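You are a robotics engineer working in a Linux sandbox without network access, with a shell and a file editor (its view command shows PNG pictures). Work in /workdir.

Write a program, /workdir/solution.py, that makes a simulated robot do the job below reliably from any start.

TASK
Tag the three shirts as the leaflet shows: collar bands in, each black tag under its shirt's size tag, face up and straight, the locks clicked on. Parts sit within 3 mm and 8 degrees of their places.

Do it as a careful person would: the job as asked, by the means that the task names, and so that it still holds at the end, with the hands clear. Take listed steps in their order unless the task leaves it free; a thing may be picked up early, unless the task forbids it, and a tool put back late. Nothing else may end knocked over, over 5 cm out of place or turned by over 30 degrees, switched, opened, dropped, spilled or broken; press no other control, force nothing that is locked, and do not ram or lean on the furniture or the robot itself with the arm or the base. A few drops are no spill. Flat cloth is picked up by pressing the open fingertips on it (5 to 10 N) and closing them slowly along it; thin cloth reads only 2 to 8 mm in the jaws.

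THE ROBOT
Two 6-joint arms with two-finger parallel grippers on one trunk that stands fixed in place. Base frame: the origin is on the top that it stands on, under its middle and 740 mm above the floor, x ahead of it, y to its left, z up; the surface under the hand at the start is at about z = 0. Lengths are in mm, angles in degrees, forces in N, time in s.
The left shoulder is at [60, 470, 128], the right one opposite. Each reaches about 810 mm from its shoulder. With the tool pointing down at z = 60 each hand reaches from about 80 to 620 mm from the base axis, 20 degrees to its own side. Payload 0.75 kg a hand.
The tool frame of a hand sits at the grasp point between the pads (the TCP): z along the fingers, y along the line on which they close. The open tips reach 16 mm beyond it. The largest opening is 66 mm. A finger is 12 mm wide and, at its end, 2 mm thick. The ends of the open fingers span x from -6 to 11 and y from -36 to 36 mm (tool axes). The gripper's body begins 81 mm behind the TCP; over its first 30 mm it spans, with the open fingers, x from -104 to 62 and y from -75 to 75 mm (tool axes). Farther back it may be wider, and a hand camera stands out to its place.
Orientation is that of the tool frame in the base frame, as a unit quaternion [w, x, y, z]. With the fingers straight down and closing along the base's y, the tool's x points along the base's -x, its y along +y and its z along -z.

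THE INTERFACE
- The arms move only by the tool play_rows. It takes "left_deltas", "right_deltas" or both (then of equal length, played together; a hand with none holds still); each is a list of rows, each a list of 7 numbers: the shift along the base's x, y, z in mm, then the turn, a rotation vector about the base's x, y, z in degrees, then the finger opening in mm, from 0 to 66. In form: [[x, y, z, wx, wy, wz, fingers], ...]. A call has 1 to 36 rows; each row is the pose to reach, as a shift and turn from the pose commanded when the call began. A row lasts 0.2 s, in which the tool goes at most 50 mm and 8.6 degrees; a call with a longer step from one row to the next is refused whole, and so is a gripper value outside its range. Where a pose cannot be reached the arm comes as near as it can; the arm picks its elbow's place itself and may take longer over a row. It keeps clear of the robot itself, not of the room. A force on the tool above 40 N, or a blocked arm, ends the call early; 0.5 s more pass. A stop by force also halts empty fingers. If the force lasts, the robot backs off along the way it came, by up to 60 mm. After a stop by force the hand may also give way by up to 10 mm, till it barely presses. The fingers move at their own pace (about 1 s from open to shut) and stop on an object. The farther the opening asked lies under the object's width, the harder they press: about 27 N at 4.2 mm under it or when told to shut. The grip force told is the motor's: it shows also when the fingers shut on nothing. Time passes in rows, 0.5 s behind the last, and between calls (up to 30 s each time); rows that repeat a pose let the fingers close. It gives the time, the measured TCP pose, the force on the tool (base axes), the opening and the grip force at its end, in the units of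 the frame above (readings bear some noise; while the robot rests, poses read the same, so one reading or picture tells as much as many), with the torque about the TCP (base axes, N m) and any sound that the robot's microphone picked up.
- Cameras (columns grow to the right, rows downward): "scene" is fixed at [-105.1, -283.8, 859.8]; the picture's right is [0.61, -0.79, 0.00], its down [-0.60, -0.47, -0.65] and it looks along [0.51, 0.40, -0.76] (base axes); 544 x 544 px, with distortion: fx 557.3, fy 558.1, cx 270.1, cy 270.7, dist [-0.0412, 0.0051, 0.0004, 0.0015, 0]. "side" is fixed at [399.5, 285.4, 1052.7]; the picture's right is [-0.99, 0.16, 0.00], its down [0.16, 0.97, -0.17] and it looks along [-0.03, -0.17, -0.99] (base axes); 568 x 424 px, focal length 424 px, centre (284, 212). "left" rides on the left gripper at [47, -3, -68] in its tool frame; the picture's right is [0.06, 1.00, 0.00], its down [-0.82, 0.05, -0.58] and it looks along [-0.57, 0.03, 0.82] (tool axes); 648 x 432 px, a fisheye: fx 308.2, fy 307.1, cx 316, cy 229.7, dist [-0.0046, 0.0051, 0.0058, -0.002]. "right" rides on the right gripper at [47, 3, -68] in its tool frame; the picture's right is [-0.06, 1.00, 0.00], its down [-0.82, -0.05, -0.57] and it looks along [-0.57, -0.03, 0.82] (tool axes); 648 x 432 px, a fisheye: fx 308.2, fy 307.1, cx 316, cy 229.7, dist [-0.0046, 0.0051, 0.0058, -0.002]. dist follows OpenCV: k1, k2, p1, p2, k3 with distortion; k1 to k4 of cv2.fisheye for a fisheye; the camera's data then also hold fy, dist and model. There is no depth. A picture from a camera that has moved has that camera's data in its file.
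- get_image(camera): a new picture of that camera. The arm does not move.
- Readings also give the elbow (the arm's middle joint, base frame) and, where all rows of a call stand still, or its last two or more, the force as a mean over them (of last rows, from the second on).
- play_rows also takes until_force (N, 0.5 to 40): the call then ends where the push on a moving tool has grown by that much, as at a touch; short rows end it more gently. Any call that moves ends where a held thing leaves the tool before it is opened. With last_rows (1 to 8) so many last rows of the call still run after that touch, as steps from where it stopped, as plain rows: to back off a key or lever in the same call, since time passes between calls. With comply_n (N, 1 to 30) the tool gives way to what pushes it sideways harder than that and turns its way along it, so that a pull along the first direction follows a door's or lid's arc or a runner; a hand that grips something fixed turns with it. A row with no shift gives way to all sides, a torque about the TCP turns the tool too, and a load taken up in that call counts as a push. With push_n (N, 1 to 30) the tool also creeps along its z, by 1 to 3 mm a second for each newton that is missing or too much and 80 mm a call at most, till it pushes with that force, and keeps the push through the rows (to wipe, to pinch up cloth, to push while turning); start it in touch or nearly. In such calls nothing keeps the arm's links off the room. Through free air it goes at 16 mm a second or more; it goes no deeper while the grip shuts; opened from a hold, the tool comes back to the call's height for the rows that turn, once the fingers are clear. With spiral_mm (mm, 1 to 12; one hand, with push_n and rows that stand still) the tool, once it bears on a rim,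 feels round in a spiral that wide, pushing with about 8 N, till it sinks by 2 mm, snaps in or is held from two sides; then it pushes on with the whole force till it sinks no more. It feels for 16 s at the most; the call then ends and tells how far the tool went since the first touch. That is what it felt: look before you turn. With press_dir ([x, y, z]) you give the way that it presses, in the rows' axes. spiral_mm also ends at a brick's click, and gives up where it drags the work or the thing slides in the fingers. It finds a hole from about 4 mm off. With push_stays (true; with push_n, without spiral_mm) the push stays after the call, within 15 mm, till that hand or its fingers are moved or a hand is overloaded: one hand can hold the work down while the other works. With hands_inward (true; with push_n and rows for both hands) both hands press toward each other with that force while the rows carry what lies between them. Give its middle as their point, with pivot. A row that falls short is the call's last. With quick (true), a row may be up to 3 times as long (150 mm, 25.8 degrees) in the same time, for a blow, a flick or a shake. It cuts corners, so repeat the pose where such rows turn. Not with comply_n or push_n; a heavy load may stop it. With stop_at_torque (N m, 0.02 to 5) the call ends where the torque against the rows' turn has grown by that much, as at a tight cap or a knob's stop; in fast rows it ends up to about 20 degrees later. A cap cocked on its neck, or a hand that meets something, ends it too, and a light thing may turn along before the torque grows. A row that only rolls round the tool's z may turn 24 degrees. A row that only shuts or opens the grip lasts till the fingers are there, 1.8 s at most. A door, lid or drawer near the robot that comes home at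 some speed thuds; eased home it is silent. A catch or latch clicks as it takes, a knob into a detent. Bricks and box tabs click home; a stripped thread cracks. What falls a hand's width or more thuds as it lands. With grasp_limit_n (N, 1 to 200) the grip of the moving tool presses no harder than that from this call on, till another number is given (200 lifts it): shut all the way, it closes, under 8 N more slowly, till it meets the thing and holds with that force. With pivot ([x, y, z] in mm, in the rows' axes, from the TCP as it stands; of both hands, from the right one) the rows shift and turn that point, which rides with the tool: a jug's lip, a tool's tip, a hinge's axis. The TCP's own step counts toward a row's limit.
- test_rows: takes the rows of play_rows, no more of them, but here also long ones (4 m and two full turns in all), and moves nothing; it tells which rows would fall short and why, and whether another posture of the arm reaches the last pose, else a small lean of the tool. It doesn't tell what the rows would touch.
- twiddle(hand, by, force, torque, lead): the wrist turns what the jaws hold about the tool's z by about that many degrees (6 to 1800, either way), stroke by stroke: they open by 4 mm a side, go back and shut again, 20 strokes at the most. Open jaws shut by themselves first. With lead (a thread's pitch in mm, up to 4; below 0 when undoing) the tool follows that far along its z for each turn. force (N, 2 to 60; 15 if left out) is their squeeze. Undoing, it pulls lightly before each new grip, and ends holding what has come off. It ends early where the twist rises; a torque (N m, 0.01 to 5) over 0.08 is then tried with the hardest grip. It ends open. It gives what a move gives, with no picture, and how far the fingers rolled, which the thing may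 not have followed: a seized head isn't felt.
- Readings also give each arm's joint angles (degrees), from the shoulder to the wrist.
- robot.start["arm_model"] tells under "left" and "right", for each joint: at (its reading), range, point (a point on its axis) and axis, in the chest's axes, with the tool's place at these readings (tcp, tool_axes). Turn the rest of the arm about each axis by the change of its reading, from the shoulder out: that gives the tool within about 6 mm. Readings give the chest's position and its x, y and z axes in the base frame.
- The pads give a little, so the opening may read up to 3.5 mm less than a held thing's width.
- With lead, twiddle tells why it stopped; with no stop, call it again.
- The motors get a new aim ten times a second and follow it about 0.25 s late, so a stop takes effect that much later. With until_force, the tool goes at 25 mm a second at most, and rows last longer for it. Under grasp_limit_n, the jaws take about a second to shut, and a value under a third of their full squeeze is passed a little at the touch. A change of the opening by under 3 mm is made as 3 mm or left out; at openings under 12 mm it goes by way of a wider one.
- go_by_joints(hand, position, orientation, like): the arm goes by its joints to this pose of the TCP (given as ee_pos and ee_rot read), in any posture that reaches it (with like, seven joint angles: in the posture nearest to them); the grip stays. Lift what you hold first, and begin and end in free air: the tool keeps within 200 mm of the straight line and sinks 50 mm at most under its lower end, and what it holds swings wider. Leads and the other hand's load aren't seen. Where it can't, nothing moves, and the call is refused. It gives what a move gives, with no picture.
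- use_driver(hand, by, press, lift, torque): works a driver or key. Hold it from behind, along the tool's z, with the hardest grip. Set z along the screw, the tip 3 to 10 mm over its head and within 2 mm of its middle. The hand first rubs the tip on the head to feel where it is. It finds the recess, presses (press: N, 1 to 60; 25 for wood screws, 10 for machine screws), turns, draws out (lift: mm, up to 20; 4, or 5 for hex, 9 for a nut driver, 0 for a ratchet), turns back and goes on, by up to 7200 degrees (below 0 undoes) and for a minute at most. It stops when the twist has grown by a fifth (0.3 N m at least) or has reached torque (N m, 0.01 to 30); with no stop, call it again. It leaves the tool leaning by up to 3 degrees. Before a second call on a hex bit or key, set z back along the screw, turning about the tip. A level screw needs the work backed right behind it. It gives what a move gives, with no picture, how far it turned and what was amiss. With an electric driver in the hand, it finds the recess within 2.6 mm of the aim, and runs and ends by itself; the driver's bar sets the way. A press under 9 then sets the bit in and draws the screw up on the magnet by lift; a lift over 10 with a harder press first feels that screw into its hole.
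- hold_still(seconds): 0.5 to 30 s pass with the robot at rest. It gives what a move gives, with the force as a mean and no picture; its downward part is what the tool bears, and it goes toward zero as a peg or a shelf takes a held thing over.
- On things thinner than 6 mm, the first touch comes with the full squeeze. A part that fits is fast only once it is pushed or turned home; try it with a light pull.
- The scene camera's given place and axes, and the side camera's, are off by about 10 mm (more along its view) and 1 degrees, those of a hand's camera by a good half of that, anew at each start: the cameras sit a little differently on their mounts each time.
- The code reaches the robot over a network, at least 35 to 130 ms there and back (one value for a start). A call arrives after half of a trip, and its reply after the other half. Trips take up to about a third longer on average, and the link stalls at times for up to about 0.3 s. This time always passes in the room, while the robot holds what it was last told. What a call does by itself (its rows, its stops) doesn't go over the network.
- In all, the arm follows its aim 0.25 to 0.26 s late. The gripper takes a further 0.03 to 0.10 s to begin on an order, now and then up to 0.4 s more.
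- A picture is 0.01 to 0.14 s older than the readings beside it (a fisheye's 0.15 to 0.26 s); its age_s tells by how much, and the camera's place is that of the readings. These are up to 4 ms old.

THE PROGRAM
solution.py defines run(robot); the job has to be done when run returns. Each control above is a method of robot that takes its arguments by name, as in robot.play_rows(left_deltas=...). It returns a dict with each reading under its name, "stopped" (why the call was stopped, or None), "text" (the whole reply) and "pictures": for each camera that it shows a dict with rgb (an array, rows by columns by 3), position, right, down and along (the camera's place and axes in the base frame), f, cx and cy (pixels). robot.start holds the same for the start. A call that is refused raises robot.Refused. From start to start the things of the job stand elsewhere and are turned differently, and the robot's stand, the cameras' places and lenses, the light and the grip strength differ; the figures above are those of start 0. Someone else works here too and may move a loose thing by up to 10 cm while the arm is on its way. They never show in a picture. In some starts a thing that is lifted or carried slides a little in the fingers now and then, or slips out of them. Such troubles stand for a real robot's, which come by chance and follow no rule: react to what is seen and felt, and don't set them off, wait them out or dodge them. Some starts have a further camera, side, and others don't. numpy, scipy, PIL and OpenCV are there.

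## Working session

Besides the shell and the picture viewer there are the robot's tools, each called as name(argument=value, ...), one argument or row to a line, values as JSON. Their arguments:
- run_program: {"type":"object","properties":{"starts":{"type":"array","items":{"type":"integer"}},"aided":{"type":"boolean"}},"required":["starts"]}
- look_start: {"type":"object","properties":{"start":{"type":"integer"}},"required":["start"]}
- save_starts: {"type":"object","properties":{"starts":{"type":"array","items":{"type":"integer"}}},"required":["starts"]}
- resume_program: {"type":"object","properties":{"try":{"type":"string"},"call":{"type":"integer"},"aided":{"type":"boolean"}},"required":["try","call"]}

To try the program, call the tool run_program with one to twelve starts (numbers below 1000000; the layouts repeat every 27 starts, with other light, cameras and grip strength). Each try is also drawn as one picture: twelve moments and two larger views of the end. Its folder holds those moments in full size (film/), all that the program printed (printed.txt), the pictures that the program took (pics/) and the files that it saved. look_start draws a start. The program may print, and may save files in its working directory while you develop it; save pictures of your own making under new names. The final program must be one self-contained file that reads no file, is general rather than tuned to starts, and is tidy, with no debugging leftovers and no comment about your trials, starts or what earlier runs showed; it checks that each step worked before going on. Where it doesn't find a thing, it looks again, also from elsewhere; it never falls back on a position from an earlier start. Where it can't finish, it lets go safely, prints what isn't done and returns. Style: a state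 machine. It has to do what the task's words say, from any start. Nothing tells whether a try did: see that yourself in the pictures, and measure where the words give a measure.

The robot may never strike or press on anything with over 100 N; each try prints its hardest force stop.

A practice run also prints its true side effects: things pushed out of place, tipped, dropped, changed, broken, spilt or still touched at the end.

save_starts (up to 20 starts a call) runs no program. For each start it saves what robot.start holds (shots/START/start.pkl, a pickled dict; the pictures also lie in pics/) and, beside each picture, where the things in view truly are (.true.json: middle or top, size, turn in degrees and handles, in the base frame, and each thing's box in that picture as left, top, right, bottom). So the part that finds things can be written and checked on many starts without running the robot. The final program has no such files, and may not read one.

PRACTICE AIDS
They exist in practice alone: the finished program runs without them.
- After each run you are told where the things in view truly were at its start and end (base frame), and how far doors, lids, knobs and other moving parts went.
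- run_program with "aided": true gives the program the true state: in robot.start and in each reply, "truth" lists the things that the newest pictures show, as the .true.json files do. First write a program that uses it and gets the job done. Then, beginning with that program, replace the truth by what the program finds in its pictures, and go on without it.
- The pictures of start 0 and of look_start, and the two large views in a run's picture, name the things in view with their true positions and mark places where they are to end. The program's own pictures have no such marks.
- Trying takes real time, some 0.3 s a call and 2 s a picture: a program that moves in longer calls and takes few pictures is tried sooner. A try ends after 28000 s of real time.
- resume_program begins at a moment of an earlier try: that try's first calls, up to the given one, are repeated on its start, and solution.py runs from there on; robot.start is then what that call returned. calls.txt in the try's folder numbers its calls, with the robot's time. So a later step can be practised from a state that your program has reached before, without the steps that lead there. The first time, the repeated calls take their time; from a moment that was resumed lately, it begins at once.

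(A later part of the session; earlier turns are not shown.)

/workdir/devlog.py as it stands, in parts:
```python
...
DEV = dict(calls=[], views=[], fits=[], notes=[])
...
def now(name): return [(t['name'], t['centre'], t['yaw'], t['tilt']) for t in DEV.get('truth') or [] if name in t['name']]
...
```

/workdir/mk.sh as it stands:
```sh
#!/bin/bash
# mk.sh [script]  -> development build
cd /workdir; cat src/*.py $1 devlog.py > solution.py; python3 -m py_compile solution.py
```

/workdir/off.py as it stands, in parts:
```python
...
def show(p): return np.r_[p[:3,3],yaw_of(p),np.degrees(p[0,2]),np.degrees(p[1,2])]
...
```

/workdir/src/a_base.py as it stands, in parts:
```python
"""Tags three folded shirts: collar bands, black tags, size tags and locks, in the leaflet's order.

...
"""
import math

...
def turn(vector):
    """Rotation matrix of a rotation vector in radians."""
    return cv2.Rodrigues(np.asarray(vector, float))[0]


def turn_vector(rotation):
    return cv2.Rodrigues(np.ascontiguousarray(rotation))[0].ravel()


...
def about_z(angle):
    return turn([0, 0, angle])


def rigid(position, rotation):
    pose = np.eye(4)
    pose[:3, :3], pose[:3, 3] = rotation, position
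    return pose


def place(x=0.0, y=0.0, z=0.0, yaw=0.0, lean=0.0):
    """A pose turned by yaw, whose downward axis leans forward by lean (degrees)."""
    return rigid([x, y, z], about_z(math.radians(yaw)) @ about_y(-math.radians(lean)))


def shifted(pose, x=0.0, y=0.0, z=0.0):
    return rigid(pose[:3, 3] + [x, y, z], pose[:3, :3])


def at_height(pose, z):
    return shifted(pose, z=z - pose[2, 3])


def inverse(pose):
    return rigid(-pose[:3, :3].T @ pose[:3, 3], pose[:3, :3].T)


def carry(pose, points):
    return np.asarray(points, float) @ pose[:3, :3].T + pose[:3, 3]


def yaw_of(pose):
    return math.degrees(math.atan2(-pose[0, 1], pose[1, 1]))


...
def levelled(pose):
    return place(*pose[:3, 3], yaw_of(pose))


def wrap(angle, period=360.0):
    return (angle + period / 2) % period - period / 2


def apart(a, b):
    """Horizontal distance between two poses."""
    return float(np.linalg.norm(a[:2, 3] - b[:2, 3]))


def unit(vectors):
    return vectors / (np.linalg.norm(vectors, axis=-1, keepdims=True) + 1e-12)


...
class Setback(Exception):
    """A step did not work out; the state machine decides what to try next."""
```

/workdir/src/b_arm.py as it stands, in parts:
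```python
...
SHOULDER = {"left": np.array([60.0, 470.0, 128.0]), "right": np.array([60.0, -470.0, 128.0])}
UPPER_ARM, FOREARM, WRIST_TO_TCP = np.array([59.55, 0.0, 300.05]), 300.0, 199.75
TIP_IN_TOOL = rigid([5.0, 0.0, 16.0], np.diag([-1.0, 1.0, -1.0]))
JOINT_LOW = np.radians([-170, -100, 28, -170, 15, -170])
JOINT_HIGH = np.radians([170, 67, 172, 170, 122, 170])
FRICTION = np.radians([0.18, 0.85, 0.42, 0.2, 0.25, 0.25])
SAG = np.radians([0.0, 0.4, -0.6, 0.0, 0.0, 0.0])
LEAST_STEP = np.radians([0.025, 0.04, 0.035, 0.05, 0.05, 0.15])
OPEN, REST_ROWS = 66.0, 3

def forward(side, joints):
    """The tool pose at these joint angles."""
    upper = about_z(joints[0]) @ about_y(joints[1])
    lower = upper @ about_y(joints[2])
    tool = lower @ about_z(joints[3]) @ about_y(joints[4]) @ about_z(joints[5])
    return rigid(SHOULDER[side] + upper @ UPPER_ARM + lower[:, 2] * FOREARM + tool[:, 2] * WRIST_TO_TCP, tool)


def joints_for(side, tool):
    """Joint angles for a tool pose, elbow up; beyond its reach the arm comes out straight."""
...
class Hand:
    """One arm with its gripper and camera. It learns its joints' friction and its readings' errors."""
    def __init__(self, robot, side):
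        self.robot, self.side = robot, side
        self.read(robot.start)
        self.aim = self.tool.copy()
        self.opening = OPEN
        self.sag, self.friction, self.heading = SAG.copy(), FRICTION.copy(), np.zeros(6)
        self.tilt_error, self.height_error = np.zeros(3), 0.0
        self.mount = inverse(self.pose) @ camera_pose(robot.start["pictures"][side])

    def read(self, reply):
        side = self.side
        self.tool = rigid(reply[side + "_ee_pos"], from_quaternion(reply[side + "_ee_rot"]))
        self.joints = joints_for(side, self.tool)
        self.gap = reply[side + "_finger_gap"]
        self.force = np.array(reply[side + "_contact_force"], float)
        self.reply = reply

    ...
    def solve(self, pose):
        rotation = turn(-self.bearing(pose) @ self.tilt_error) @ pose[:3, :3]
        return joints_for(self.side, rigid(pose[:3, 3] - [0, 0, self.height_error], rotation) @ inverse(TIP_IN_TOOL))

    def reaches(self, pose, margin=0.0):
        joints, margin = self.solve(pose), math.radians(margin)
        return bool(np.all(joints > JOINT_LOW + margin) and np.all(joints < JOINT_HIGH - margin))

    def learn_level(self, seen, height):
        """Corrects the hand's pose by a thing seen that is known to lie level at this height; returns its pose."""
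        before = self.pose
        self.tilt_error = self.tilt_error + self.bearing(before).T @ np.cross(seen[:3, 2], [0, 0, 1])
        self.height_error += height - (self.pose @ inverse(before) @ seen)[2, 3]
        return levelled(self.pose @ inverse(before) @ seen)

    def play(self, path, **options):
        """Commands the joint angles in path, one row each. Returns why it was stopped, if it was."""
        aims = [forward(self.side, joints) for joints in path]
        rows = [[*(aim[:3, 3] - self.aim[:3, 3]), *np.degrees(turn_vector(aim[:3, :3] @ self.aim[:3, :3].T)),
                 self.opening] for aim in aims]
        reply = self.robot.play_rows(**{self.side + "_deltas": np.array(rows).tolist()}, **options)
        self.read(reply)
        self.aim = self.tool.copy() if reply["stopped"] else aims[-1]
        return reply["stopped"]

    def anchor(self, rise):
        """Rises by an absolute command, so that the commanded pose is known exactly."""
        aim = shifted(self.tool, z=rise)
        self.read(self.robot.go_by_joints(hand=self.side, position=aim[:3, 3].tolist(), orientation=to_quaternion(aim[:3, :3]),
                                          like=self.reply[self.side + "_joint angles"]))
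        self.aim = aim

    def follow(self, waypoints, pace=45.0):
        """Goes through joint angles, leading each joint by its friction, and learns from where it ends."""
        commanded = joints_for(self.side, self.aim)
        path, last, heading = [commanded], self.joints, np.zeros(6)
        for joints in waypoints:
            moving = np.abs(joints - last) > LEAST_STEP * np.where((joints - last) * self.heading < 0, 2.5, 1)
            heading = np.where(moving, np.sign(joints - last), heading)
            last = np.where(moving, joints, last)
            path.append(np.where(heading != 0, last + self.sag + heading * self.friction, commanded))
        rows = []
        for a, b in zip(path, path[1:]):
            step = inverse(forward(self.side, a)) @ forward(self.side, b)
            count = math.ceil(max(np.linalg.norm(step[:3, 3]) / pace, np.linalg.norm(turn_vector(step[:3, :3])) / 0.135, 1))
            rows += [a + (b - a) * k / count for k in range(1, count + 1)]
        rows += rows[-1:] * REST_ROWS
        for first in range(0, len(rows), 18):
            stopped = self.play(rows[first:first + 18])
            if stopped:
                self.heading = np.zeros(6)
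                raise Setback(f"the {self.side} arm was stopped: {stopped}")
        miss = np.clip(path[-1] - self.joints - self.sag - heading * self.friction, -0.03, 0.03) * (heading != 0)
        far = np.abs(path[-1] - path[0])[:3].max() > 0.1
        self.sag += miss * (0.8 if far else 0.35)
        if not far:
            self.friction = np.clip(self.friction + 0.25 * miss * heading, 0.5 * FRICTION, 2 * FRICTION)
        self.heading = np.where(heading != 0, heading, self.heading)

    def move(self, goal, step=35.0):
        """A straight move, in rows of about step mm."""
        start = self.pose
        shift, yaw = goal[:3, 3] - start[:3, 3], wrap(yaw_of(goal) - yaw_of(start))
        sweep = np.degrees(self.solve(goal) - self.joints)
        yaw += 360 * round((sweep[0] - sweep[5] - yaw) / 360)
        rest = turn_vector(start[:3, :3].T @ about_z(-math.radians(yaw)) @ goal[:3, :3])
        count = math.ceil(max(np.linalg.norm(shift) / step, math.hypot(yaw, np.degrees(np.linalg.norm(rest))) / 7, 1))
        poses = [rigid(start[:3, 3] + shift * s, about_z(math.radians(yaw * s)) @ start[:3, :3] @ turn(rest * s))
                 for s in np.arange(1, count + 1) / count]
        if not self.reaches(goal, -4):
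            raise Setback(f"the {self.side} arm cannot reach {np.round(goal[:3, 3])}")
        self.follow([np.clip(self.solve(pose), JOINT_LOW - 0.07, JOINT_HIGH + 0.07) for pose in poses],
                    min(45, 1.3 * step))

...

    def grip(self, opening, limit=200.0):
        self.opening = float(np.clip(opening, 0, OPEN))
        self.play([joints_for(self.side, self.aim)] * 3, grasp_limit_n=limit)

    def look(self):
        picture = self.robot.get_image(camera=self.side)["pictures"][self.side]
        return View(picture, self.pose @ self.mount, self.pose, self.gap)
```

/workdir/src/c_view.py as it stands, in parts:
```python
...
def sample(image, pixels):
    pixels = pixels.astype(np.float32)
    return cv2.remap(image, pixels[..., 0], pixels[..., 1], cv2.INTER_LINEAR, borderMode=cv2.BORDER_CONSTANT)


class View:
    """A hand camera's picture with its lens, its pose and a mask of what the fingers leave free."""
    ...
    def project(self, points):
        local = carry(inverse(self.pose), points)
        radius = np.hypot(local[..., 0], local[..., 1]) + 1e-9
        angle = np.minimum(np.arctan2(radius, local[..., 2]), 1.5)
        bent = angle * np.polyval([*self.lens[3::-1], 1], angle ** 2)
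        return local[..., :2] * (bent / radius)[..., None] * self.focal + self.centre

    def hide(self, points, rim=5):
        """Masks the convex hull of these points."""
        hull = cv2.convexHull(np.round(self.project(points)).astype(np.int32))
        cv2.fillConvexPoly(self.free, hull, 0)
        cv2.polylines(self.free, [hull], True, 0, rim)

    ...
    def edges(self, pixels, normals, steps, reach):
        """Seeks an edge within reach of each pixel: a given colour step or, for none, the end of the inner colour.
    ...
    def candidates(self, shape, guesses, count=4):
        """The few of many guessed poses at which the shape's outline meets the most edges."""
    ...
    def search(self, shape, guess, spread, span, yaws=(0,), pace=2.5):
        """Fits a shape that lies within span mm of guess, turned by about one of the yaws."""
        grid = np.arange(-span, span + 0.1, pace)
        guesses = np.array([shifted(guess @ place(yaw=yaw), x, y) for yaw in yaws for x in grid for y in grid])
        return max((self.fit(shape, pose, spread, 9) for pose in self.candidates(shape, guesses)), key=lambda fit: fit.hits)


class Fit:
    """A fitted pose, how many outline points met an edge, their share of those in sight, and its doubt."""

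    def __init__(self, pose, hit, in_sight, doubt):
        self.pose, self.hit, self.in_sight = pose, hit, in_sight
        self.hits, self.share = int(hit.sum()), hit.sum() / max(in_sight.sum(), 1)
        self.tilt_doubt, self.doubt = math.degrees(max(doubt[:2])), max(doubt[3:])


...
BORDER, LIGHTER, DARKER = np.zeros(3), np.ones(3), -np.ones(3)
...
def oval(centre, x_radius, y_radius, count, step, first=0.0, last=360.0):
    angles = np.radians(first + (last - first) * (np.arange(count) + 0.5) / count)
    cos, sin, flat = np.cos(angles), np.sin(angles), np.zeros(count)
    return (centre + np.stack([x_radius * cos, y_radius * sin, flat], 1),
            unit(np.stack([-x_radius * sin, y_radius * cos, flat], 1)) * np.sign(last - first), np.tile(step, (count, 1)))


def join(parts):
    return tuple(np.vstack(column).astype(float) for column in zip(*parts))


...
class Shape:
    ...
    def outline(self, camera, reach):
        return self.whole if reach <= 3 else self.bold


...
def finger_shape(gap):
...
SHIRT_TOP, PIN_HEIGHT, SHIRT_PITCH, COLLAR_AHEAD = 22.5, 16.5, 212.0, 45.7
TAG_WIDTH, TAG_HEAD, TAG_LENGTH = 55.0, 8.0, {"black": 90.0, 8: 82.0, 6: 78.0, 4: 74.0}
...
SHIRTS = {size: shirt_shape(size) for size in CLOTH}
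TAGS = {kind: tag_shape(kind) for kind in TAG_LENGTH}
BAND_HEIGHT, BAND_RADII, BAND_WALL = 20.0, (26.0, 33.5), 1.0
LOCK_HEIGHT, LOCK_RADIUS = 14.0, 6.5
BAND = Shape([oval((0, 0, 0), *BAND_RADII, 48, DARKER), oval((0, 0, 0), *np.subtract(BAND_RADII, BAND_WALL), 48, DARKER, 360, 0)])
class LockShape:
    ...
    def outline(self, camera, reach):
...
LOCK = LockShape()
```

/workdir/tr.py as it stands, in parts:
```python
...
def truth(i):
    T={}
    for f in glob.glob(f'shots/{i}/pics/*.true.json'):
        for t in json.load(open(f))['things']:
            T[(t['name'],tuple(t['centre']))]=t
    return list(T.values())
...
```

```bash
cd /workdir && cp -r src src_ctx2 && python3 - <<'E'
import re
s=open('src/b_arm.py').read()
a=s.index('FRICTION = np.radians'); b=s.index('OPEN, REST_ROWS')
s=s[:a]+'''SAG = np.radians([[0, -0.51, -0.27, 0, 0, 0], [0, -1.81, -0.45, 0, 0, 0]])  # arm drawn in, arm stretched out
FRICTION = np.radians([[0.16, 0.67, 0.46, 0.13, 0.19, 0.14], [0.16, 1.43, 0.24, 0.13, 0.19, 0.14]])
LEAST_STEP = np.radians([0.04, 0.05, 0.05, 0.08, 0.08, 0.15])
'''+s[b:]
s=s.replace('''        self.sag, self.friction, self.heading = SAG.copy(), FRICTION.copy(), np.zeros(6)
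''','''        self.trim = np.zeros((2, 6))
''')
a=s.index('    def reaches(self'); b=s.index('    def learn_level')
s=s[:a]+'''    def leeway(self, pose):
        """How many degrees the tightest joint has left at this pose."""
        joints = self.solve(pose)
        return math.degrees(min(*(joints - JOINT_LOW), *(JOINT_HIGH - joints)))

    def is_clear(self, pose):
        """Whether the hand keeps off the arm's own foot at this pose, with some room to spare."""
        inward = SHOULDER[self.side][:2] - pose[:2, 3]
        if np.linalg.norm(inward) > 270:
            return True
        nearer = shifted(pose, *8 * unit(inward))
        rows = self.rows([self.solve(shifted(nearer, z=100)), self.solve(nearer)])
        return "fall short" not in self.robot.test_rows(**rows)["text"]

'''+s[b:]
a=s.index('    def play(self'); b=s.index('    def anchor')
s=s[:a]+'''    def rows(self, path):
        aims = [forward(self.side, joints) for joints in path]
        rows = [[*(aim[:3, 3] - self.aim[:3, 3]), *np.degrees(turn_vector(aim[:3, :3] @ self.aim[:3, :3].T)), self.opening]
                for aim in aims]
        return {self.side + "_deltas": np.array(rows).tolist()}

    def play(self, path, **options):
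        """Commands the joint angles in path, one row each."""
        self.read(self.robot.play_rows(**self.rows(path), **options))
        self.heard = self.reply.get("heard") or ""
        if self.reply["stopped"]:
            self.aim = self.tool.copy()
            raise Setback(f"the {self.side} arm was stopped: {self.reply['stopped']}")
        self.aim = forward(self.side, path[-1])

'''+s[b:]
a=s.index('    def follow(self'); b=s.index('    def move(self')
s=s[:a]+'''    def lead(self, joints, heading):
        """How far the commands must lie ahead of these joint angles, for weight and for friction."""
        tool = forward(self.side, joints)
        wrist = tool[:3, 3] - WRIST_TO_TCP * tool[:3, 2] - SHOULDER[self.side]
        stretch = (math.hypot(wrist[0], wrist[1]) - 200) / 400
        blend = np.array([1 - stretch, stretch])
        return blend @ SAG + self.trim[0] + heading * (blend @ FRICTION + self.trim[1])

    def follow(self, waypoints, pressing=False):
        """Goes through joint angles, leading each joint by its friction, and learns from where it ends."""
        path, last, heading = [joints_for(self.side, self.aim)], self.joints, np.zeros(6)
        for joints in waypoints:
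            moving = np.abs(joints - last) > LEAST_STEP
            heading = np.where(moving, np.sign(joints - last), heading)
            if len(path) == 1 and not pressing:
                path.append(last + self.lead(last, 0.7 * heading))
            last = np.where(moving, joints, last)
            path.append(last + self.lead(last, heading))
        rows = []
        for a, b in zip(path, path[1:]):
            step = inverse(forward(self.side, a)) @ forward(self.side, b)
            count = math.ceil(max(np.linalg.norm(step[:3, 3]) / 45, np.linalg.norm(turn_vector(step[:3, :3])) / 0.135, 1))
            rows += [a + (b - a) * k / count for k in range(1, count + 1)]
        rows += rows[-1:] * REST_ROWS
        for first in range(0, len(rows), 30):
            self.play(rows[first:first + 30])
        if not pressing:
            miss = np.clip(last - self.joints, -0.008, 0.008) * (heading != 0)
            self.trim = 0.95 * self.trim + np.array([0.2 * miss, 0.1 * miss * heading])

'''+s[b:]
a=s.index('    def move(self'); b=s.index('    def grip(self')
s=s[:a]+'''    def move(self, goal, step=35.0, pressing=False):
        """A straight move, in rows of about step mm."""
        if self.leeway(goal) < -4:
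            raise Setback(f"the {self.side} arm cannot reach {np.round(goal[:3, 3])}")
        start = self.pose
        shift, yaw = goal[:3, 3] - start[:3, 3], wrap(yaw_of(goal) - yaw_of(start))
        sweep = np.degrees(self.solve(goal) - self.joints)
        yaw += 360 * round((sweep[0] - sweep[5] - yaw) / 360)
        rest = turn_vector(start[:3, :3].T @ about_z(-math.radians(yaw)) @ goal[:3, :3])
        count = math.ceil(max(np.linalg.norm(shift) / step, math.hypot(yaw, np.degrees(np.linalg.norm(rest))) / 7, 1))
        poses = [rigid(start[:3, 3] + shift * s, about_z(math.radians(yaw * s)) @ start[:3, :3] @ turn(rest * s))
                 for s in np.arange(1, count + 1) / count]
        self.follow([np.clip(self.solve(pose), JOINT_LOW - 0.07, JOINT_HIGH + 0.07) for pose in poses], pressing)

    def settle(self, goal, within=1.0, step=8.0):
        """Moves, and corrects until the readings put the fingertips within so many mm of the goal."""
        for _ in range(5):
            self.move(goal, step)
            if apart(goal, self.pose) < within and abs(goal[2, 3] - self.pose[2, 3]) < 1.5 * within:
                return

    def travel(self, goal):
        """Goes up until clear of everything on the table, across, and down to the goal."""
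        if apart(self.pose, goal) > 30:
            if self.pose[2, 3] < CRUISE - 10:
                self.move(self.within_reach(at_height(self.pose, CRUISE)), 20)
            if goal[2, 3] < CRUISE - 10:
                self.move(self.within_reach(at_height(goal, CRUISE)))
        self.move(goal, 35 if goal[2, 3] >= CRUISE - 10 else 15)

    def within_reach(self, pose):
        """This pose, drawn toward the shoulder if it lies too far out."""
        inward = 4 * unit(SHOULDER[self.side][:2] - pose[:2, 3])
        while self.solve(pose)[2] < JOINT_LOW[2]:
            pose = shifted(pose, *inward)
        return pose

'''+s[b:]
s=s.replace('OPEN, REST_ROWS = 66.0, 3','OPEN, REST_ROWS, CRUISE = 66.0, 3, 85.0')
s=s.replace('''        self.opening = OPEN
''','''        self.opening, self.heard = OPEN, ""
''')
s=s.replace('''        self.opening = float(np.clip(opening, 0, OPEN))
        self.play(''','''        if opening != self.opening:
            self.opening = opening
            self.play(''')
open('src/b_arm.py','w').write(s)

s=open('src/c_view.py').read()
s=s.replace('''

class Fit:''','''
    def sweep(self, shape, height, yaws, count, scale=1.5):
        """The poses on a level plane, anywhere in sight, at which the shape's outline meets the most edges."""
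        xs, ys = (self.pose[k, 3] + np.arange(low, high, scale) for k, low, high in ((0, -150, 400), (1, -330, 330)))
        pixels = self.project(np.stack([*np.meshgrid(xs, ys, indexing="ij"), np.full((len(xs), len(ys)), height)], -1))
        top = cv2.GaussianBlur(sample(self.image, pixels), (0, 0), 0.8)
        free = cv2.erode(sample(self.free, pixels), np.ones((5, 5), np.uint8))
        gain = (free / (np.linalg.norm(top, axis=2) + 20) / 4)[..., None]
        along_x, along_y = cv2.Sobel(top, -1, 0, 1) * gain, cv2.Sobel(top, -1, 1, 0) * gain
        margin, merits = 100, {}

        def merit(step, sector):
            if (step, sector) not in merits:
                change = along_x * math.cos(sector * math.pi / 8) + along_y * math.sin(sector * math.pi / 8)
                value = change @ unit(np.float32(step)) if any(step) else np.linalg.norm(change, axis=2)
                merits[step, sector] = np.pad(cv2.dilate(np.clip(value / 0.15, -1, 1), np.ones((3, 3), np.uint8)), margin)
            return merits[step, sector]

        points, tangents, steps = shape.outline(place(z=100), 20)
        scores = np.zeros((len(yaws), len(xs), len(ys)), np.float32)
        for score, yaw in zip(scores, yaws):
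            cells = np.round(carry(place(yaw=yaw), points)[:, :2] / scale).astype(int) + margin
            sectors = np.round((np.degrees(np.arctan2(-tangents[:, 0], tangents[:, 1])) + yaw) / 22.5).astype(int) % 16
            for (i, j), step, sector in zip(cells, steps, sectors):
                score += merit(tuple(step), sector)[i:i + len(xs), j:j + len(ys)]
        best, chosen, room = scores.max(0), [], round(12 / scale)
        for _ in range(count):
            i, j = np.unravel_index(best.argmax(), best.shape)
            chosen.append(place(xs[i], ys[j], height, yaws[scores[:, i, j].argmax()]))
            best[max(i - room, 0):i + room, max(j - room, 0):j + room] = -np.inf
        return chosen

    def colour(self, points):
        """The median colour at these points, or None where most of them are out of sight."""
        pixels = self.project(points)[None]
        free = sample(self.free, pixels)[0] > 0.99
        return np.median(sample(self.image, pixels)[0][free], axis=0) if free.mean() > 0.4 else None


class Fit:''')
open('src/c_view.py','w').write(s)
E
cat > src/d_calib.py <<'E'


def calibrate(hand, pictures):
    """Finds where the camera sits on the hand, from the open fingers in its pictures."""
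    brightest = dict(pictures[0], rgb=np.max([picture["rgb"] for picture in pictures], axis=0))
    view, fingers = View(brightest, hand.mount), finger_shape(OPEN)
    grid = np.arange(-21, 21.1, 1.5)
    guesses = np.array([shifted(np.eye(4), x, y, z) for x in grid[2:-2] for y in grid[4:-4] for z in grid])
    return max((view.fit(fingers, guess, (0.35, 0.35, 0.35, 10, 10, 10), 9) for guess in view.candidates(fingers, guesses)),
               key=lambda fit: fit.hits)
E
cat > src/e_parts.py <<'E'


# ---------------------------------------------------------------- how the parts are held and where they go

class Band:
    """Pinched by its wall, so that it stays round."""
    name, shape, rests, turns = "collar band", BAND, (BAND_HEIGHT,), (0, 180)
    opening, squeeze, gaps, headroom = 16.0, 5.0, (1.0, 5.0), 12.0
    loose, slide = (3, 3, 8, 8, 8, 8), (4, 4, 6, 3, 3, 3)
    hull = np.vstack([oval((0, 0, z), *np.add(BAND_RADII, 1), 16, BORDER)[0] for z in (0, -BAND_HEIGHT)])
    seat = place(COLLAR_AHEAD, 0, 19.5)
    stopovers = [place(x, y, 19.0) for x in (-60, -95) for y in (55, -55)]

    def grips(self, overhanging):
        for yaw in (0, 20, -20, 40, -40, 60, -60):
            for lean in (10, 20, 0, -10, -20, -30):
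                for side in (1, -1):
                    reach = np.multiply(BAND_RADII, side * about_z(math.radians(yaw))[:2, 1])
                    yield place(*(np.subtract(BAND_RADII, BAND_WALL / 2) * unit(reach)), -6, yaw, lean)


class Tag:
    """Held by its long edges, gently."""
    rests, turns = (14.5,), (0,)
    opening, squeeze, gaps, headroom = OPEN, 4.0, (52.0, 56.5), 8.0
    loose, slide = (3, 3, 3, 8, 8, 8), (3, 4, 3, 3, 3, 3)

    def __init__(self, size):
        self.name = "black tag" if size == "black" else f"size {size} tag"
        self.shape, self.foot = TAGS[size], TAG_HEAD - TAG_LENGTH[size]
        self.middle = (self.foot + TAG_HEAD) / 2
        self.hull = np.array([(x, y * TAG_WIDTH / 2, 0) for x in (TAG_HEAD, self.foot) for y in (1, -1)])
        self.seat = place(z=2.8 if size == "black" else 3.8)
        self.stopovers = [place(-136 - self.middle, 0, 2.8)]

    def grips(self, overhanging):
        if overhanging:
            return [place(self.foot + 13, 0, -4, 0, lean) for lean in (10, 16, 4)]
        return [place(self.middle - back, 0, -3.5, 0, lean) for back, lean in ((0, 16), (0, 22), (0, 27), (12, 27), (22, 27))]


class Lock:
    name, shape, rests, turns = "lock", LOCK, (19.0,), (0, 20, -20, 40, -40)
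    opening, squeeze, gaps, headroom = 34.0, 200.0, (9.0, 14.0), 10.0
    loose, slide = (0.5, 0.5, 0.1, 8, 8, 2), (1, 2, 0.1, 3, 1, 2)
    hull = np.vstack([oval((0, 0, z), LOCK_RADIUS, LOCK_RADIUS, 12, BORDER)[0] for z in (0, -LOCK_HEIGHT)])
    seat = place(z=19.5)
    stopovers = [place(x, y, 13.0) for x in (-60, -100) for y in (-58, 58)]

    def grips(self, overhanging):
        return [place(0, 0, -9, 0, lean) for lean in (16, 22, 28)]


BANDS, BLACK_TAGS, LOCKS = Band(), Tag("black"), Lock()
SIZE_TAGS = {size: Tag(size) for size in SHIRTS}
STEPS = [dict.fromkeys(SHIRTS, BANDS), dict.fromkeys(SHIRTS, BLACK_TAGS), SIZE_TAGS, dict.fromkeys(SHIRTS, LOCKS)]


class Shirt:
    def __init__(self, size, pose):
        self.size, self.pose, self.shape = size, pose, SHIRTS[size]
        self.wears = []


class Part:
    """A loose part, where it was last seen, and the shirt on which it was set down, if any."""

    def __init__(self, kind, pose, shirt=None):
        self.kind, self.pose, self.shirt = kind, pose, shirt


class Leg:
    """One carry by one hand: from where a part lies to its seat on a shirt, or to a stopover there."""

    def __init__(self, hand, grip, turned, shirt, spot, final):
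        self.hand, self.grip, self.turned, self.shirt, self.spot, self.final = hand, grip, turned, shirt, spot, final
E
cat > src/f_job.py <<'E'


# ---------------------------------------------------------------- the job

PARK = {"left": place(300, 400, 170, 0, 5), "right": place(300, -290, 170, 0, 5)}
LOOKOUTS = [("right", place(280, -170, 170, 0, 0)), ("right", place(400, -230, 140, 0, 10)), ("right", place(330, -30, 140, 0, 10)),
            ("left", place(270, 260, 170, 0, 0)), ("left", place(270, 70, 170, 0, 0)), ("left", place(400, 150, 140, 0, 10)),
            ("left", place(400, 360, 140, 0, 5)), ("left", place(380, 500, 170, 0, -5)), ("left", place(250, 500, 170, 0, -20))]
SHIRT_SPREAD = (3, 3, 3, 8, 8, 8)


class Job:
    """The state machine: each state is a method that returns the next state."""

    def __init__(self, robot):
        self.robot = robot
        self.hands = {side: Hand(robot, side) for side in ("left", "right")}
        self.shirts, self.parts = {}, []
        self.part = self.leg = self.held = None
        self.setbacks = 0

    def run(self):
        state = self.prepare
        while state:
            try:
                state = state()
            except Setback as setback:
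                print("Setback:", setback)
                state = self.recover

    def use(self, side):
        """This hand, with the other one out of its way."""
        for hand in self.hands.values():
            if hand.side != side and abs(hand.pose[1, 3]) < abs(PARK[hand.side][1, 3]) - 20:
                hand.travel(PARK[hand.side])
        return self.hands[side]

    # ---- seeing

    def see_shirt(self, hand, shirt, span, view=None):
        """Finds the shirt near where it was; what lies on it is left out of the picture."""
        view = view or hand.look()
        for kind in shirt.wears:
            view.hide(carry(shirt.pose @ kind.seat, kind.hull), 9)
        fit = view.search(shirt.shape, shirt.pose, SHIRT_SPREAD, span, (-3, 0, 3) if span > 5 else (0,))
        note("shirt", shirt.size, fit, shirt.pose)
        if fit.hits < 35 or fit.share < 0.5:
            raise Setback(f"shirt {shirt.size} is not where it was")
        shirt.pose = hand.learn_level(fit.pose, SHIRT_TOP)

    def see_part(self, hand, part, span):
        kind = part.kind
        fit = hand.look().search(kind.shape, part.pose, kind.loose, span, (-6, 0, 6) if span > 5 and kind is not LOCKS else (0,))
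        note("part", kind.name, fit, part.pose)
        if fit.hits < 20 or fit.share < 0.55:
            raise Setback(f"the {kind.name} is not where it was")
        part.pose = hand.learn_level(fit.pose, part.pose[2, 3]) if kind is not LOCKS else levelled(fit.pose)

    def see_held(self):
        """Measures how the part sits in the fingers; returns the picture with the part masked."""
        hand, kind = self.leg.hand, self.part.kind
        view = hand.look()
        fit = view.fit(kind.shape, hand.pose @ self.held, kind.slide)
        note("held", kind.name, fit, hand.pose @ self.held)
        if fit.hits < 12 or fit.share < 0.4:
            raise Setback(f"the {kind.name} is not in the fingers as it should be")
        self.held = inverse(hand.pose) @ fit.pose
        view.hide(carry(fit.pose, kind.hull))
        return view

    # ---- planning

    def legs(self, kind, pose, overhanging, shirt, spot, final):
        """The ways in which one hand can take a part from this pose to this spot on the shirt."""
        for leeway in (14, 6, 0):
            for hand in self.hands.values():
                for grip in kind.grips(overhanging):
                    def fits(where):
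                        return min(hand.leeway(where @ grip), hand.leeway(shifted(where @ grip, z=35))) > leeway

                    end = next((spot @ place(yaw=yaw) for yaw in kind.turns
                                if fits(shirt.pose @ spot @ place(yaw=yaw)) and abs(wrap(yaw + yaw_of(grip))) < 70), None)
                    for yaw in kind.turns if end is not None else ():
                        start = pose @ place(yaw=yaw)
                        if abs(yaw_of(start @ grip)) < 80 and fits(start) and hand.is_clear(start @ grip):
                            yield Leg(hand, grip, place(yaw=yaw), shirt, end, final)

    def route(self, part, shirt):
        """The legs that bring the part to its seat on this shirt, by a stopover if no hand reaches both."""
        kind = part.kind
        direct = next(self.legs(kind, part.pose, part.shirt is not None, shirt, kind.seat, True), None)
        if direct:
            return [direct]
        stops = sorted(((host, spot) for host in self.shirts.values() for spot in kind.stopovers),
                       key=lambda stop: abs((stop[0].pose @ stop[1])[1, 3]))
        for host, spot in stops:
            last = next(self.legs(kind, host.pose @ spot, True, shirt, kind.seat, True), None)
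            first = last and next(self.legs(kind, part.pose, part.shirt is not None, host, spot, False), None)
            if first:
                return [first, last]
        return None

    # ---- the states

    def prepare(self):
        for hand in self.hands.values():
            hand.anchor(30)
        for side, hand in self.hands.items():
            pictures = []
            for pose in (place(30, 0, 70, 0, 5), place(0, 0, 0, -20, 25), place(0, 0, 0, 20, 10)):
                hand.move(rigid(PARK[side][:3, 3], np.eye(3)) @ pose)
                pictures.append(self.robot.get_image(camera=side)["pictures"][side])
            fit = calibrate(hand, pictures)
            note("fingers", side, fit, np.eye(4))
            hand.mount = inverse(fit.pose) @ hand.mount
        return self.survey

    def survey(self):
        for side, pose in LOOKOUTS:
            hand = self.use(side)
            hand.travel(pose)
            hand.look()
        truth_survey(self)
        return self.choose

    def choose(self):
        for step in STEPS:
            waiting = [shirt for shirt in self.shirts.values() if step[shirt.size] not in shirt.wears]
            if not waiting:
                continue
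            routes = {(part, shirt): self.route(part, shirt) for shirt in waiting for part in self.parts
                      if part.kind is step[shirt.size]}
            plans = [list(zip(parts, waiting)) for parts in itertools.permutations({part: 0 for part, _ in routes}, len(waiting))]
            plans = [plan for plan in plans if all(routes.get(pair) for pair in plan)]
            if not plans:
                raise Setback("not all parts are in sight and in reach")
            plan = min(plans, key=lambda plan: sum(1000 * len(routes[part, shirt]) + apart(part.pose, shirt.pose) ** 2 / 1000
                                                   for part, shirt in plan))
            pair = max(plan, key=lambda pair: (pair[0].shirt is not None, len(routes[pair])))
            self.part, self.leg = pair[0], routes[pair][0]
            note("choose", self.part.kind.name, self.leg)
            return self.pick
        return self.leave

    def pick(self):
        part, kind, grip = self.part, self.part.kind, self.leg.turned @ self.leg.grip
        hand = self.use(self.leg.hand.side)
        hand.grip(OPEN)
        above = kind.headroom - grip[2, 3]
        hand.travel(hand.within_reach(shifted(part.pose @ grip, z=above + 45)))
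        self.see_part(hand, part, 15)
        hand.move(shifted(part.pose @ grip, z=above), 15)
        self.see_part(hand, part, 3)
        hand.grip(kind.opening)
        hand.settle(part.pose @ grip, 1.0, 5)
        self.held = inverse(hand.pose) @ part.pose @ self.leg.turned
        hand.grip(0.0, kind.squeeze)
        note("gap", hand.gap)
        if not kind.gaps[0] < hand.gap < kind.gaps[1]:
            raise Setback(f"the fingers missed the {kind.name}")
        hand.move(shifted(hand.pose, z=25), 6)
        self.see_held()
        return self.bring

    def over(self, rise, back=0.0):
        """The hand's pose that puts the held part so far above its spot."""
        leg = self.leg
        return leg.shirt.pose @ place(-back, 0, rise) @ leg.spot @ inverse(self.held)

    def bring(self):
        hand, leg, kind = self.leg.hand, self.leg, self.part.kind
        back = 70 if kind is BANDS and leg.final else 0
        hand.travel(hand.within_reach(self.over(45, back)))
        self.see_shirt(hand, leg.shirt, 12, self.see_held())
        if not leg.final:
            return self.set_down
        return {BANDS: self.insert, LOCKS: self.press}.get(kind, self.thread)

    def let_go(self):
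        hand, kind = self.leg.hand, self.part.kind
        self.part.pose = hand.pose @ self.held
        hand.grip(kind.opening)
        self.held = None
        hand.move(shifted(hand.pose, z=kind.headroom + 15), 5)
        hand.grip(OPEN)

    def set_down(self):
        hand, leg = self.leg.hand, self.leg
        hand.settle(self.over(8), 1.5, 15)
        self.see_held()
        hand.move(self.over(0.5 if self.part.kind in (BANDS, LOCKS) else 2.5), 2)
        self.let_go()
        self.part.pose, self.part.shirt = leg.shirt.pose @ leg.spot, leg.shirt
        return self.choose

    def insert(self):
        hand, leg = self.leg.hand, self.leg
        hand.move(self.over(20, 60), 15)
        self.see_shirt(hand, leg.shirt, 3, self.see_held())
        hand.settle(self.over(15), 1.0, 15)
        self.see_held()
        hand.move(self.over(5), 1.5)
        self.see_held()
        hand.move(self.over(-0.5), 1.5)
        self.see_held()
        self.let_go()
        return self.check

    def thread(self):
        hand, leg = self.leg.hand, self.leg
        tip = PIN_HEIGHT - leg.spot[2, 3]
        for _ in range(4):
            hand.move(self.over(tip + 6), 8)
            self.see_shirt(hand, leg.shirt, 3, self.see_held())
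            hand.settle(self.over(tip + 3), 1.0)
            hand.move(self.over(tip - 4), 1.5)
            self.see_shirt(hand, leg.shirt, 0, self.see_held())
            hole = inverse(leg.shirt.pose) @ hand.pose @ self.held
            note("hole", hole)
            if hole[2, 3] < PIN_HEIGHT - 1.5:
                hand.move(self.over(tip - 7), 1.5)
                self.let_go()
                return self.check
        raise Setback(f"the {self.part.kind.name} does not go onto the pin")

    def press(self):
        hand, leg = self.leg.hand, self.leg
        tip = PIN_HEIGHT + LOCK_HEIGHT - leg.spot[2, 3]
        hand.move(self.over(tip + 6), 8)
        self.see_shirt(hand, leg.shirt, 3, self.see_held())
        hand.settle(self.over(tip + 3), 1.0)
        hand.move(self.over(3), 1.5)
        self.see_held()
        for depth in range(0, 22, 3):
            hand.move(self.over(-depth), 50, pressing=True)
            note("press", depth, inverse(leg.shirt.pose) @ hand.pose @ self.held, hand.force, hand.heard)
            if "snap" in hand.heard:
                break
        hand.move(hand.pose, pressing=True)
        self.let_go()
        return self.check

    def check(self):
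        hand, shirt, kind = self.leg.hand, self.leg.shirt, self.part.kind
        hand.move(hand.within_reach(shirt.pose @ place(-35, 0, 55, 0, 12)))
        view = hand.look()
        fit = view.search(kind.shape, shirt.pose @ kind.seat, kind.loose, 5)
        shirt.wears.append(kind)
        self.see_shirt(hand, shirt, 3, view)
        note("check", kind.name, fit, shirt.pose @ kind.seat)
        self.parts.remove(self.part)
        return self.choose

    def recover(self):
        return self.leave

    def leave(self):
        for side, hand in self.hands.items():
            hand.grip(OPEN)
            hand.travel(PARK[side])
            hand.look()


def run(robot):
    Job(robot).run()
E
sed -i 's/^import math$/import itertools\nimport math/' src/a_base.py
cat >> devlog.py <<'E'
def note(what, *a):
    def f(x):
        if isinstance(x, Fit): return f'hits {x.hits} share {x.share:.2f} doubt {x.doubt:.2f}/{x.tilt_doubt:.2f}'
        if isinstance(x, Leg): return f'{x.hand.side} grip {show(x.grip).round(0)} turn {yaw_of(x.turned):.0f} -> {x.shirt.size} {show(x.spot)[:4].round(0)} final {x.final}'
        if isinstance(x, np.ndarray) and x.shape == (4, 4): return str(show(x).round(1))
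        return str(x)
    a = list(a)
    if len(a) == 3 and isinstance(a[1], Fit): a[2] = inverse(a[2]) @ a[1].pose
    if what == 'check':
        names = dict(collar='band', black='black', size='size', lock='lock'); p = DEV['fits'][-2]['pose']
        a += [[t[1:] for t in now(names[a[0].split()[0]]) if math.dist(t[1][:2], p[:2, 3]) < 60]]
    print(f'c{len(DEV["calls"])} v{len(DEV["views"])-1}', what, *map(f, a))
def truth_survey(job):
    T = {(t['name'], tuple(t['centre'])): t for t in job.robot.start['truth']}
    for n, kw, r in DEV['calls']:
        if n == 'get_image': T.update({(t['name'], tuple(t['centre'])): t for t in r['truth']})
    for t in T.values():
        n, (x, y, z), yaw = t['name'], t['centre'], t['yaw'] + 90
        if n == 'shirt board':
            for size, dy in ((6, 212), (4, 0), (8, -212)): job.shirts[size] = Shirt(size, place(x, y, SHIRT_TOP, yaw) @ place(38, dy))
        elif n == 'collar band': job.parts.append(Part(BANDS, place(x, y, 20, wrap(yaw, 180))))
        elif n == 'tag lock': job.parts.append(Part(LOCKS, place(x, y, 19)))
        elif n.endswith(' tag'):
            k = BLACK_TAGS if 'black' in n else SIZE_TAGS[dict(six=6, four=4, eight=8)[n.split()[1]]]
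            job.parts.append(Part(k, place(x, y, 14.5, yaw) @ place(-k.middle)))
E
./mk.sh
cat > plan.py <<'E'
from off import *
import sys
def note(*a): pass
class Rob:
    def __init__(s,i): s.start=tr.start(i); s.n=0
    def test_rows(s,**kw):
        s.n+=1
        rows=list(kw.values())[0]; h=s.job.hands['left']; d=np.array(rows[-1])
        p=rigid(h.aim[:3,3]+d[:3],turn(np.radians(d[3:6]))@h.aim[:3,:3])@TIP_IN_TOOL
        ok=min(np.linalg.norm(carry(p,[(-20,60,40),(-20,-60,40)])[:,:2]-[60,470],axis=1))>130
        return dict(text='' if ok else 'fall short')
for i in range(27):
    r=Rob(i); job=Job(r); r.job=job
    for t in tr.truth(i):
        n, (x, y, z), yaw = t['name'], t['centre'], t['yaw'] + 90
        if n == 'shirt board':
            for size, dy in ((6, 212), (4, 0), (8, -212)): job.shirts[size] = Shirt(size, place(x, y, SHIRT_TOP, yaw) @ place(38, dy))
        elif n == 'collar band': job.parts.append(Part(BANDS, place(x, y, 20, wrap(yaw, 180))))
        elif n == 'tag lock': job.parts.append(Part(LOCKS, place(x, y, 19)))
        elif n.endswith(' tag'):
            k = BLACK_TAGS if 'black' in n else SIZE_TAGS[dict(six=6, four=4, eight=8)[n.split()[1]]]
            job.parts.append(Part(k, place(x, y, 14.5, yaw) @ place(-k.middle)))
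    out=[]; t0=time.time()
    try:
        while job.choose()==job.pick:
            L,p=job.leg,job.part
            lean=-np.degrees(np.arcsin((about_z(-math.radians(yaw_of(L.grip)))@L.grip[:3,:3])[0,2]))
            lw=min(L.hand.leeway(p.pose@L.turned@L.grip),L.hand.leeway(L.shirt.pose@L.spot@L.grip))
            out.append(f"{p.kind.name[:1] if p.kind in (BANDS,LOCKS,BLACK_TAGS) else p.kind.name[5]}{L.hand.side[0].upper()}{lean:.0f}"+(f"y{yaw_of(L.spot@L.grip):.0f}" if abs(yaw_of(L.spot@L.grip))>1 else '')+('>' if L.final else '~')+str(L.shirt.size)+('!%d'%lw if lw<14 else ''))
            if L.final: L.shirt.wears.append(p.kind); job.parts.remove(p)
            else: p.pose,p.shirt=L.shirt.pose@L.spot,L.shirt
    except Setback as e: out.append(str(e)+str(len(job.parts)))
    print(i,len(out),' '.join(out),'%d tests %.0fs'%(r.n,time.time()-t0))
E
python3 plan.py
```

```text
Traceback (most recent call last):
  File "/workdir/plan.py", line 25, in <module>
    while job.choose()==job.pick:
          ~~~~~~~~~~^^
  File "/workdir/src/f_job.py", line 141, in choose
    note("choose", self.part.kind.name, self.leg)
    ^^^^
NameError: name 'note' is not defined. Did you mean: 'None'?
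```

```bash
cd /workdir && sed -i 's/^def note(\*a): pass/import off; off.note=lambda *a: None/' plan.py && python3 plan.py
```

```text
0 15 cL-10~4 cR10>8 cL10>6 cL10>4 bL16>6 bL16>4 bR27>8!8 8L16~4 8R10>8 6L16>6 4R16>4 lR16~4 lL16>6 lR16>4 lR16>8 16 tests 1s
1 16 cL10~4 cR10>8 cL10>6 cL-0>4 bL27~4 bR10>8 bL16>6 bL16>4 8L16~4 8R10>8 6L16>6 4R16>4 lR16~4 lL16>6 lR16y20>4 lR16>8 18 tests 1s
2 15 cL-20~4 cR10>8 cL10>6 cL10>4 bL16>6 bL16>4 bR27>8!11 8L16~4 8R10>8 6L16>6 4R16>4 lR16~4 lL16>6 lR16>4 lR16>8 27 tests 1s
3 15 cL10~4 cR10>8 cL-20y20>6 cL10>4 bL16>6 bL16>4 bR22>8 8L16~4 8R10>8 6L22>6 4R16>4 lR16~4 lL16>6 lR16>4 lR16>8 89 tests 1s
4 15 cL10~4 cR10>8 cL10>6 cL-20y20>4 bL16>6 bL16>4 bR27>8!9 8L16~4 8R10>8 6L16>6 4R16>4 lR16~4 lL16>6 lR16>4 lR16>8 73 tests 1s
5 16 cL-20~4 cR10>8 cL10>6 cL10>4 bL27~4 bR10>8 bL16>6 bL16>4 8L16~4 8R10>8 6L16>6 4R22>4 lR16~4 lL16>6 lR16y20>4 lR16>8 26 tests 1s
6 16 cL10~4 cR10>8 cL-0>6 cL10>4 bL27~4 bR10>8 bL16>6 bL16>4 8L16~4 8R10>8 6L16>6 4R22>4 lR16~4 lL16>6 lR16y40>4 lR16>8 8 tests 1s
7 16 cL10~4 cR10>8 cL-0>6 cL10>4 bL22~4 bR10>8 bL16>6 bL16>4 8L16~4 8R10>8 6L16>6 4R27>4 lR16~4 lL16>6 lR16y40>4 lR16>8 19 tests 1s
8 16 cL10~4 cR10>8 cL10>6 cL-20y20>4 bL16~4 bR10>8 bL16>6 bL16>4 8L16~4 8R10>8 6L16>6 4R27>4 lR16~4 lL16>6 lR16>4 lR16>8 62 tests 1s
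9 16 cL10~4 cR10>8 cL-20>6 cL10>4 bL16~4 bR10>8 bL16>6 bL16>4 8L16~4 8R10>8 6L16>6 4R22>4 lR16~4 lL16>6 lR16>4 lR16>8 57 tests 1s
10 15 cL-10~4 cR10>8 cL10>6 cL10>4 bL16>6 bL16>4 bR27>8!10 8L16~4 8R10>8 6L16>6 4R16>4 lR16~4 lL16>6 lR16>4 lR16>8 12 tests 1s
11 15 cL10~4 cR10>8 cL10>6 cL-20y20>4 bL16>6 bL16>4 bR22>8 8L16~4 8R10>8 6L22>6 4R22>4 lR16~4 lL16>6 lR16y40>4 lR16>8 83 tests 1s
12 15 cL-30y-20~4!7 cR10>8 cL10>6 cL10>4 bL16~4 bR10>8 bL16>6 bL16>4 8L16~4 8R10>8 6L16>6 4L22>4 lL28>6!9 lR16y20>4 lR16>8 343 tests 1s
13 14 cL10>6 cL10>4 cL-30y40>8 bL16>6 bL16>4 bL16>8 6L16>6 4L22>4 8L16>8 lR22~8 lL16>6 lR16~8 lL16>4 lR16>8 120 tests 0s
14 16 cL10~4 cR10>8 cL10>6 cL10>4 bL16~4 bR10>8 bL16>6 bL16>4 8L16~4 8R10>8 6L16>6 4R27>4 lR16~4 lL16>6 lR16y20>4 lR16>8 11 tests 1s
15 15 cL10~4 cR10>8 cL-0>6 cL10>4 bL16>6 bL16>4 bR27>8 8L16~4 8R10>8 6L16>6 4R16>4 lR16~4 lL16>6 lR16y20>4 lR16>8 17 tests 1s
16 16 cL10~4 cR10>8 cL10>6 cL-0>4 bL22~4 bR10>8 bL16>6 bL16>4 8L16~4 8R10>8 6L16>6 4R22>4 lR16~4 lL16>6 lR16y20>4 lR16>8 17 tests 1s
17 16 cL10~4 cR10>8 cL10>6 cL10>4 bL22~4 bR10>8 bL16>6 bL16>4 8L16~4 8R10>8 6L16>6 4R22>4 lR16~4 lL16>6 lR16>4 lR16>8 3 tests 1s
18 15 cL10~4 cR10>8 cL10>6 cL-30>4 bL16>6 bL16>4 bR27>8!7 8L16~4 8R10>8 6L16>6 4R22>4 lR16~4 lL16>6 lR16y20>4 lR16>8 50 tests 1s
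19 16 cL10~4 cR10>8 cL10>6 cL10>4 bL16~4 bR10>8 bL16>6 bL16>4 8L16~4 8R10>8 6L16>6 4R27>4 lR16~4 lL16>6 lR16>4 lR16>8 3 tests 1s
20 15 cL10~4 cR10>8 cL-20>6 cL10>4 bL16~4 bR10>8 bL16>6 bL16>4 8L16~4 8R10>8 6L16>6 4L16>4 lL28>6!10 lR16>4 lR16>8 48 tests 1s
21 16 cL10~4 cR10>8 cL10>6 cL10>4 bL27~4 bR10>8 bL16>6 bL16>4 8L16~4 8R10>8 6L16>6 4R16>4 lR16~4 lL16>6 lR16>4 lR16>8 11 tests 1s
22 15 cL10~4 cR10>8 cL10>6 cL-0>4 bL16>6 bL16>4 bR27>8 8L16~4 8R10>8 6L16>6 4R22>4 lR16~4 lL16>6 lR16y20>4 lR16>8 9 tests 1s
23 15 cL-20~4 cR10>8 cL10>6 cL10>4 bL16~4 bR10>8 bL16>6 bL16>4 8L16~4 8R10>8 6L16>6 4L22>4 lL28>6!6 lR16y20>4 lR16>8 23 tests 1s
24 15 cL-10y-20~4 cR10>8 cL10>6 cL10>4 bL16>6 bL16>4 bR27>8!9 8L16~4 8R10>8 6L16>6 4R16>4 lR16~4 lL16>6 lR16>4 lR16>8 64 tests 1s
25 15 cL-0~4 cR10>8 cL10>6 cL10>4 bL16>6 bL16>4 bR27>8!9 8L16~4 8R10>8 6L16>6 4R27>4 lR16~4 lL16>6 lR16y40>4 lR16>8 11 tests 1s
26 16 cL10~4 cR10>8 cL10>6 cL-0>4 bL27~4 bR10>8 bL16>6 bL16>4 8L16~4 8R10>8 6L16>6 4R16>4 lR16~4 lL16>6 lR16y20>4 lR16>8 26 tests 1s
```

run_program(
  starts=[0],
  aided=true,
)

```text
start 0: the program ran to its end; ended at 55 s after 48 calls; force stops 0; side effects: none; picture: runs/019_start0/film.png
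truly, at the start (base frame, mm): shirt board middle [294.0, 43.0, 20.0], turned -92.0 degrees; collar band middle [208.0, 466.0, 10.0], turned -82.0 degrees; black hang tag middle [505.0, 344.0, 14.0], turned -91.0 degrees; size six tag middle [502.0, 98.0, 14.0], turned -91.0 degrees; collar band middle [288.0, 494.0, 10.0], turned -81.0 degrees; black hang tag middle [502.0, 180.0, 14.0], turned -91.0 degrees; size four tag middle [501.0, -66.0, 14.0], turned -91.0 degrees; collar band middle [481.0, 470.0, 10.0], turned -94.0 degrees; black hang tag middle [498.0, 16.0, 14.0], turned -91.0 degrees; size eight tag middle [503.0, 262.0, 14.0], turned -91.0 degrees; tag lock middle [516.0, -146.0, 12.0], turned 89.0 degrees; tag lock middle [479.0, -187.0, 12.0], turned 89.0 degrees; tag lock middle [514.0, -230.0, 12.0], turned 89.0 degrees; tag rack middle [502.0, 64.0, 7.0], turned -91.0 degrees; thumb nut middle [310.0, -425.0, 7.0], turned 90.0 degrees; eyelet middle [370.0, -425.0, 8.0], turned 90.0 degrees
truly, at the end (base frame, mm): shirt board middle [294.0, 43.0, 20.0], turned -92.0 degrees; collar band middle [237.0, 458.0, 10.0], turned -83.0 degrees; black hang tag middle [505.0, 344.0, 14.0], turned -91.0 degrees; size six tag middle [502.0, 98.0, 14.0], turned -91.0 degrees; collar band middle [288.0, 494.0, 10.0], turned -81.0 degrees; black hang tag middle [502.0, 180.0, 14.0], turned -91.0 degrees; size four tag middle [501.0, -66.0, 14.0], turned -91.0 degrees; collar band middle [481.0, 470.0, 10.0], turned -94.0 degrees; black hang tag middle [498.0, 16.0, 14.0], turned -91.0 degrees; size eight tag middle [503.0, 262.0, 14.0], turned -91.0 degrees; tag lock middle [516.0, -146.0, 12.0], turned 89.0 degrees; tag lock middle [479.0, -187.0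, 12.0], turned 89.0 degrees; tag lock middle [514.0, -230.0, 12.0], turned 89.0 degrees; thumb nut middle [310.0, -425.0, 7.0], turned 90.0 degrees; thumb nut middle [250.0, -425.0, 7.0], turned 90.0 degrees; eyelet middle [370.0, -425.0, 8.0], turned 90.0 degrees
c8 v0 fingers left hits 96 share 1.00 doubt 0.16/0.22 [-4.8  1.9  6.6  0.2 -0.   0.4]
c14 v1 fingers right hits 96 share 1.00 doubt 0.16/0.22 [ 0.3 -3.8  6.4  0.3 -0.   0.1]
c39 v10 choose collar band left grip [ 0. 33. -6. -0.  0.  0.] turn -0 -> 4 [-95. -55.  19.  -0.] final False
c41 v11 part collar band hits 90 share 0.98 doubt 1.15/2.31 [-0.1  2.6 -0.5 -0.5 -1.3 -1.2]
c43 v12 part collar band hits 7 share 0.09 doubt 1.34/2.87 [ 1.5 -3.  -3.5 -4.  -0.  -1.1]
Setback: the collar band is not where it was
```

```bash
cd /workdir && cut -c1-170 $(ls -d runs/* | tail -1)/printed.txt | head -90
```

```text
c8 v0 fingers left hits 96 share 1.00 doubt 0.16/0.22 [-4.8  1.9  6.6  0.2 -0.   0.4]
c14 v1 fingers right hits 96 share 1.00 doubt 0.16/0.22 [ 0.3 -3.8  6.4  0.3 -0.   0.1]
c39 v10 choose collar band left grip [ 0. 33. -6. -0.  0.  0.] turn -0 -> 4 [-95. -55.  19.  -0.] final False
c41 v11 part collar band hits 90 share 0.98 doubt 1.15/2.31 [-0.1  2.6 -0.5 -0.5 -1.3 -1.2]
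c43 v12 part collar band hits 7 share 0.09 doubt 1.34/2.87 [ 1.5 -3.  -3.5 -4.  -0.  -1.1]
Setback: the collar band is not where it was
```

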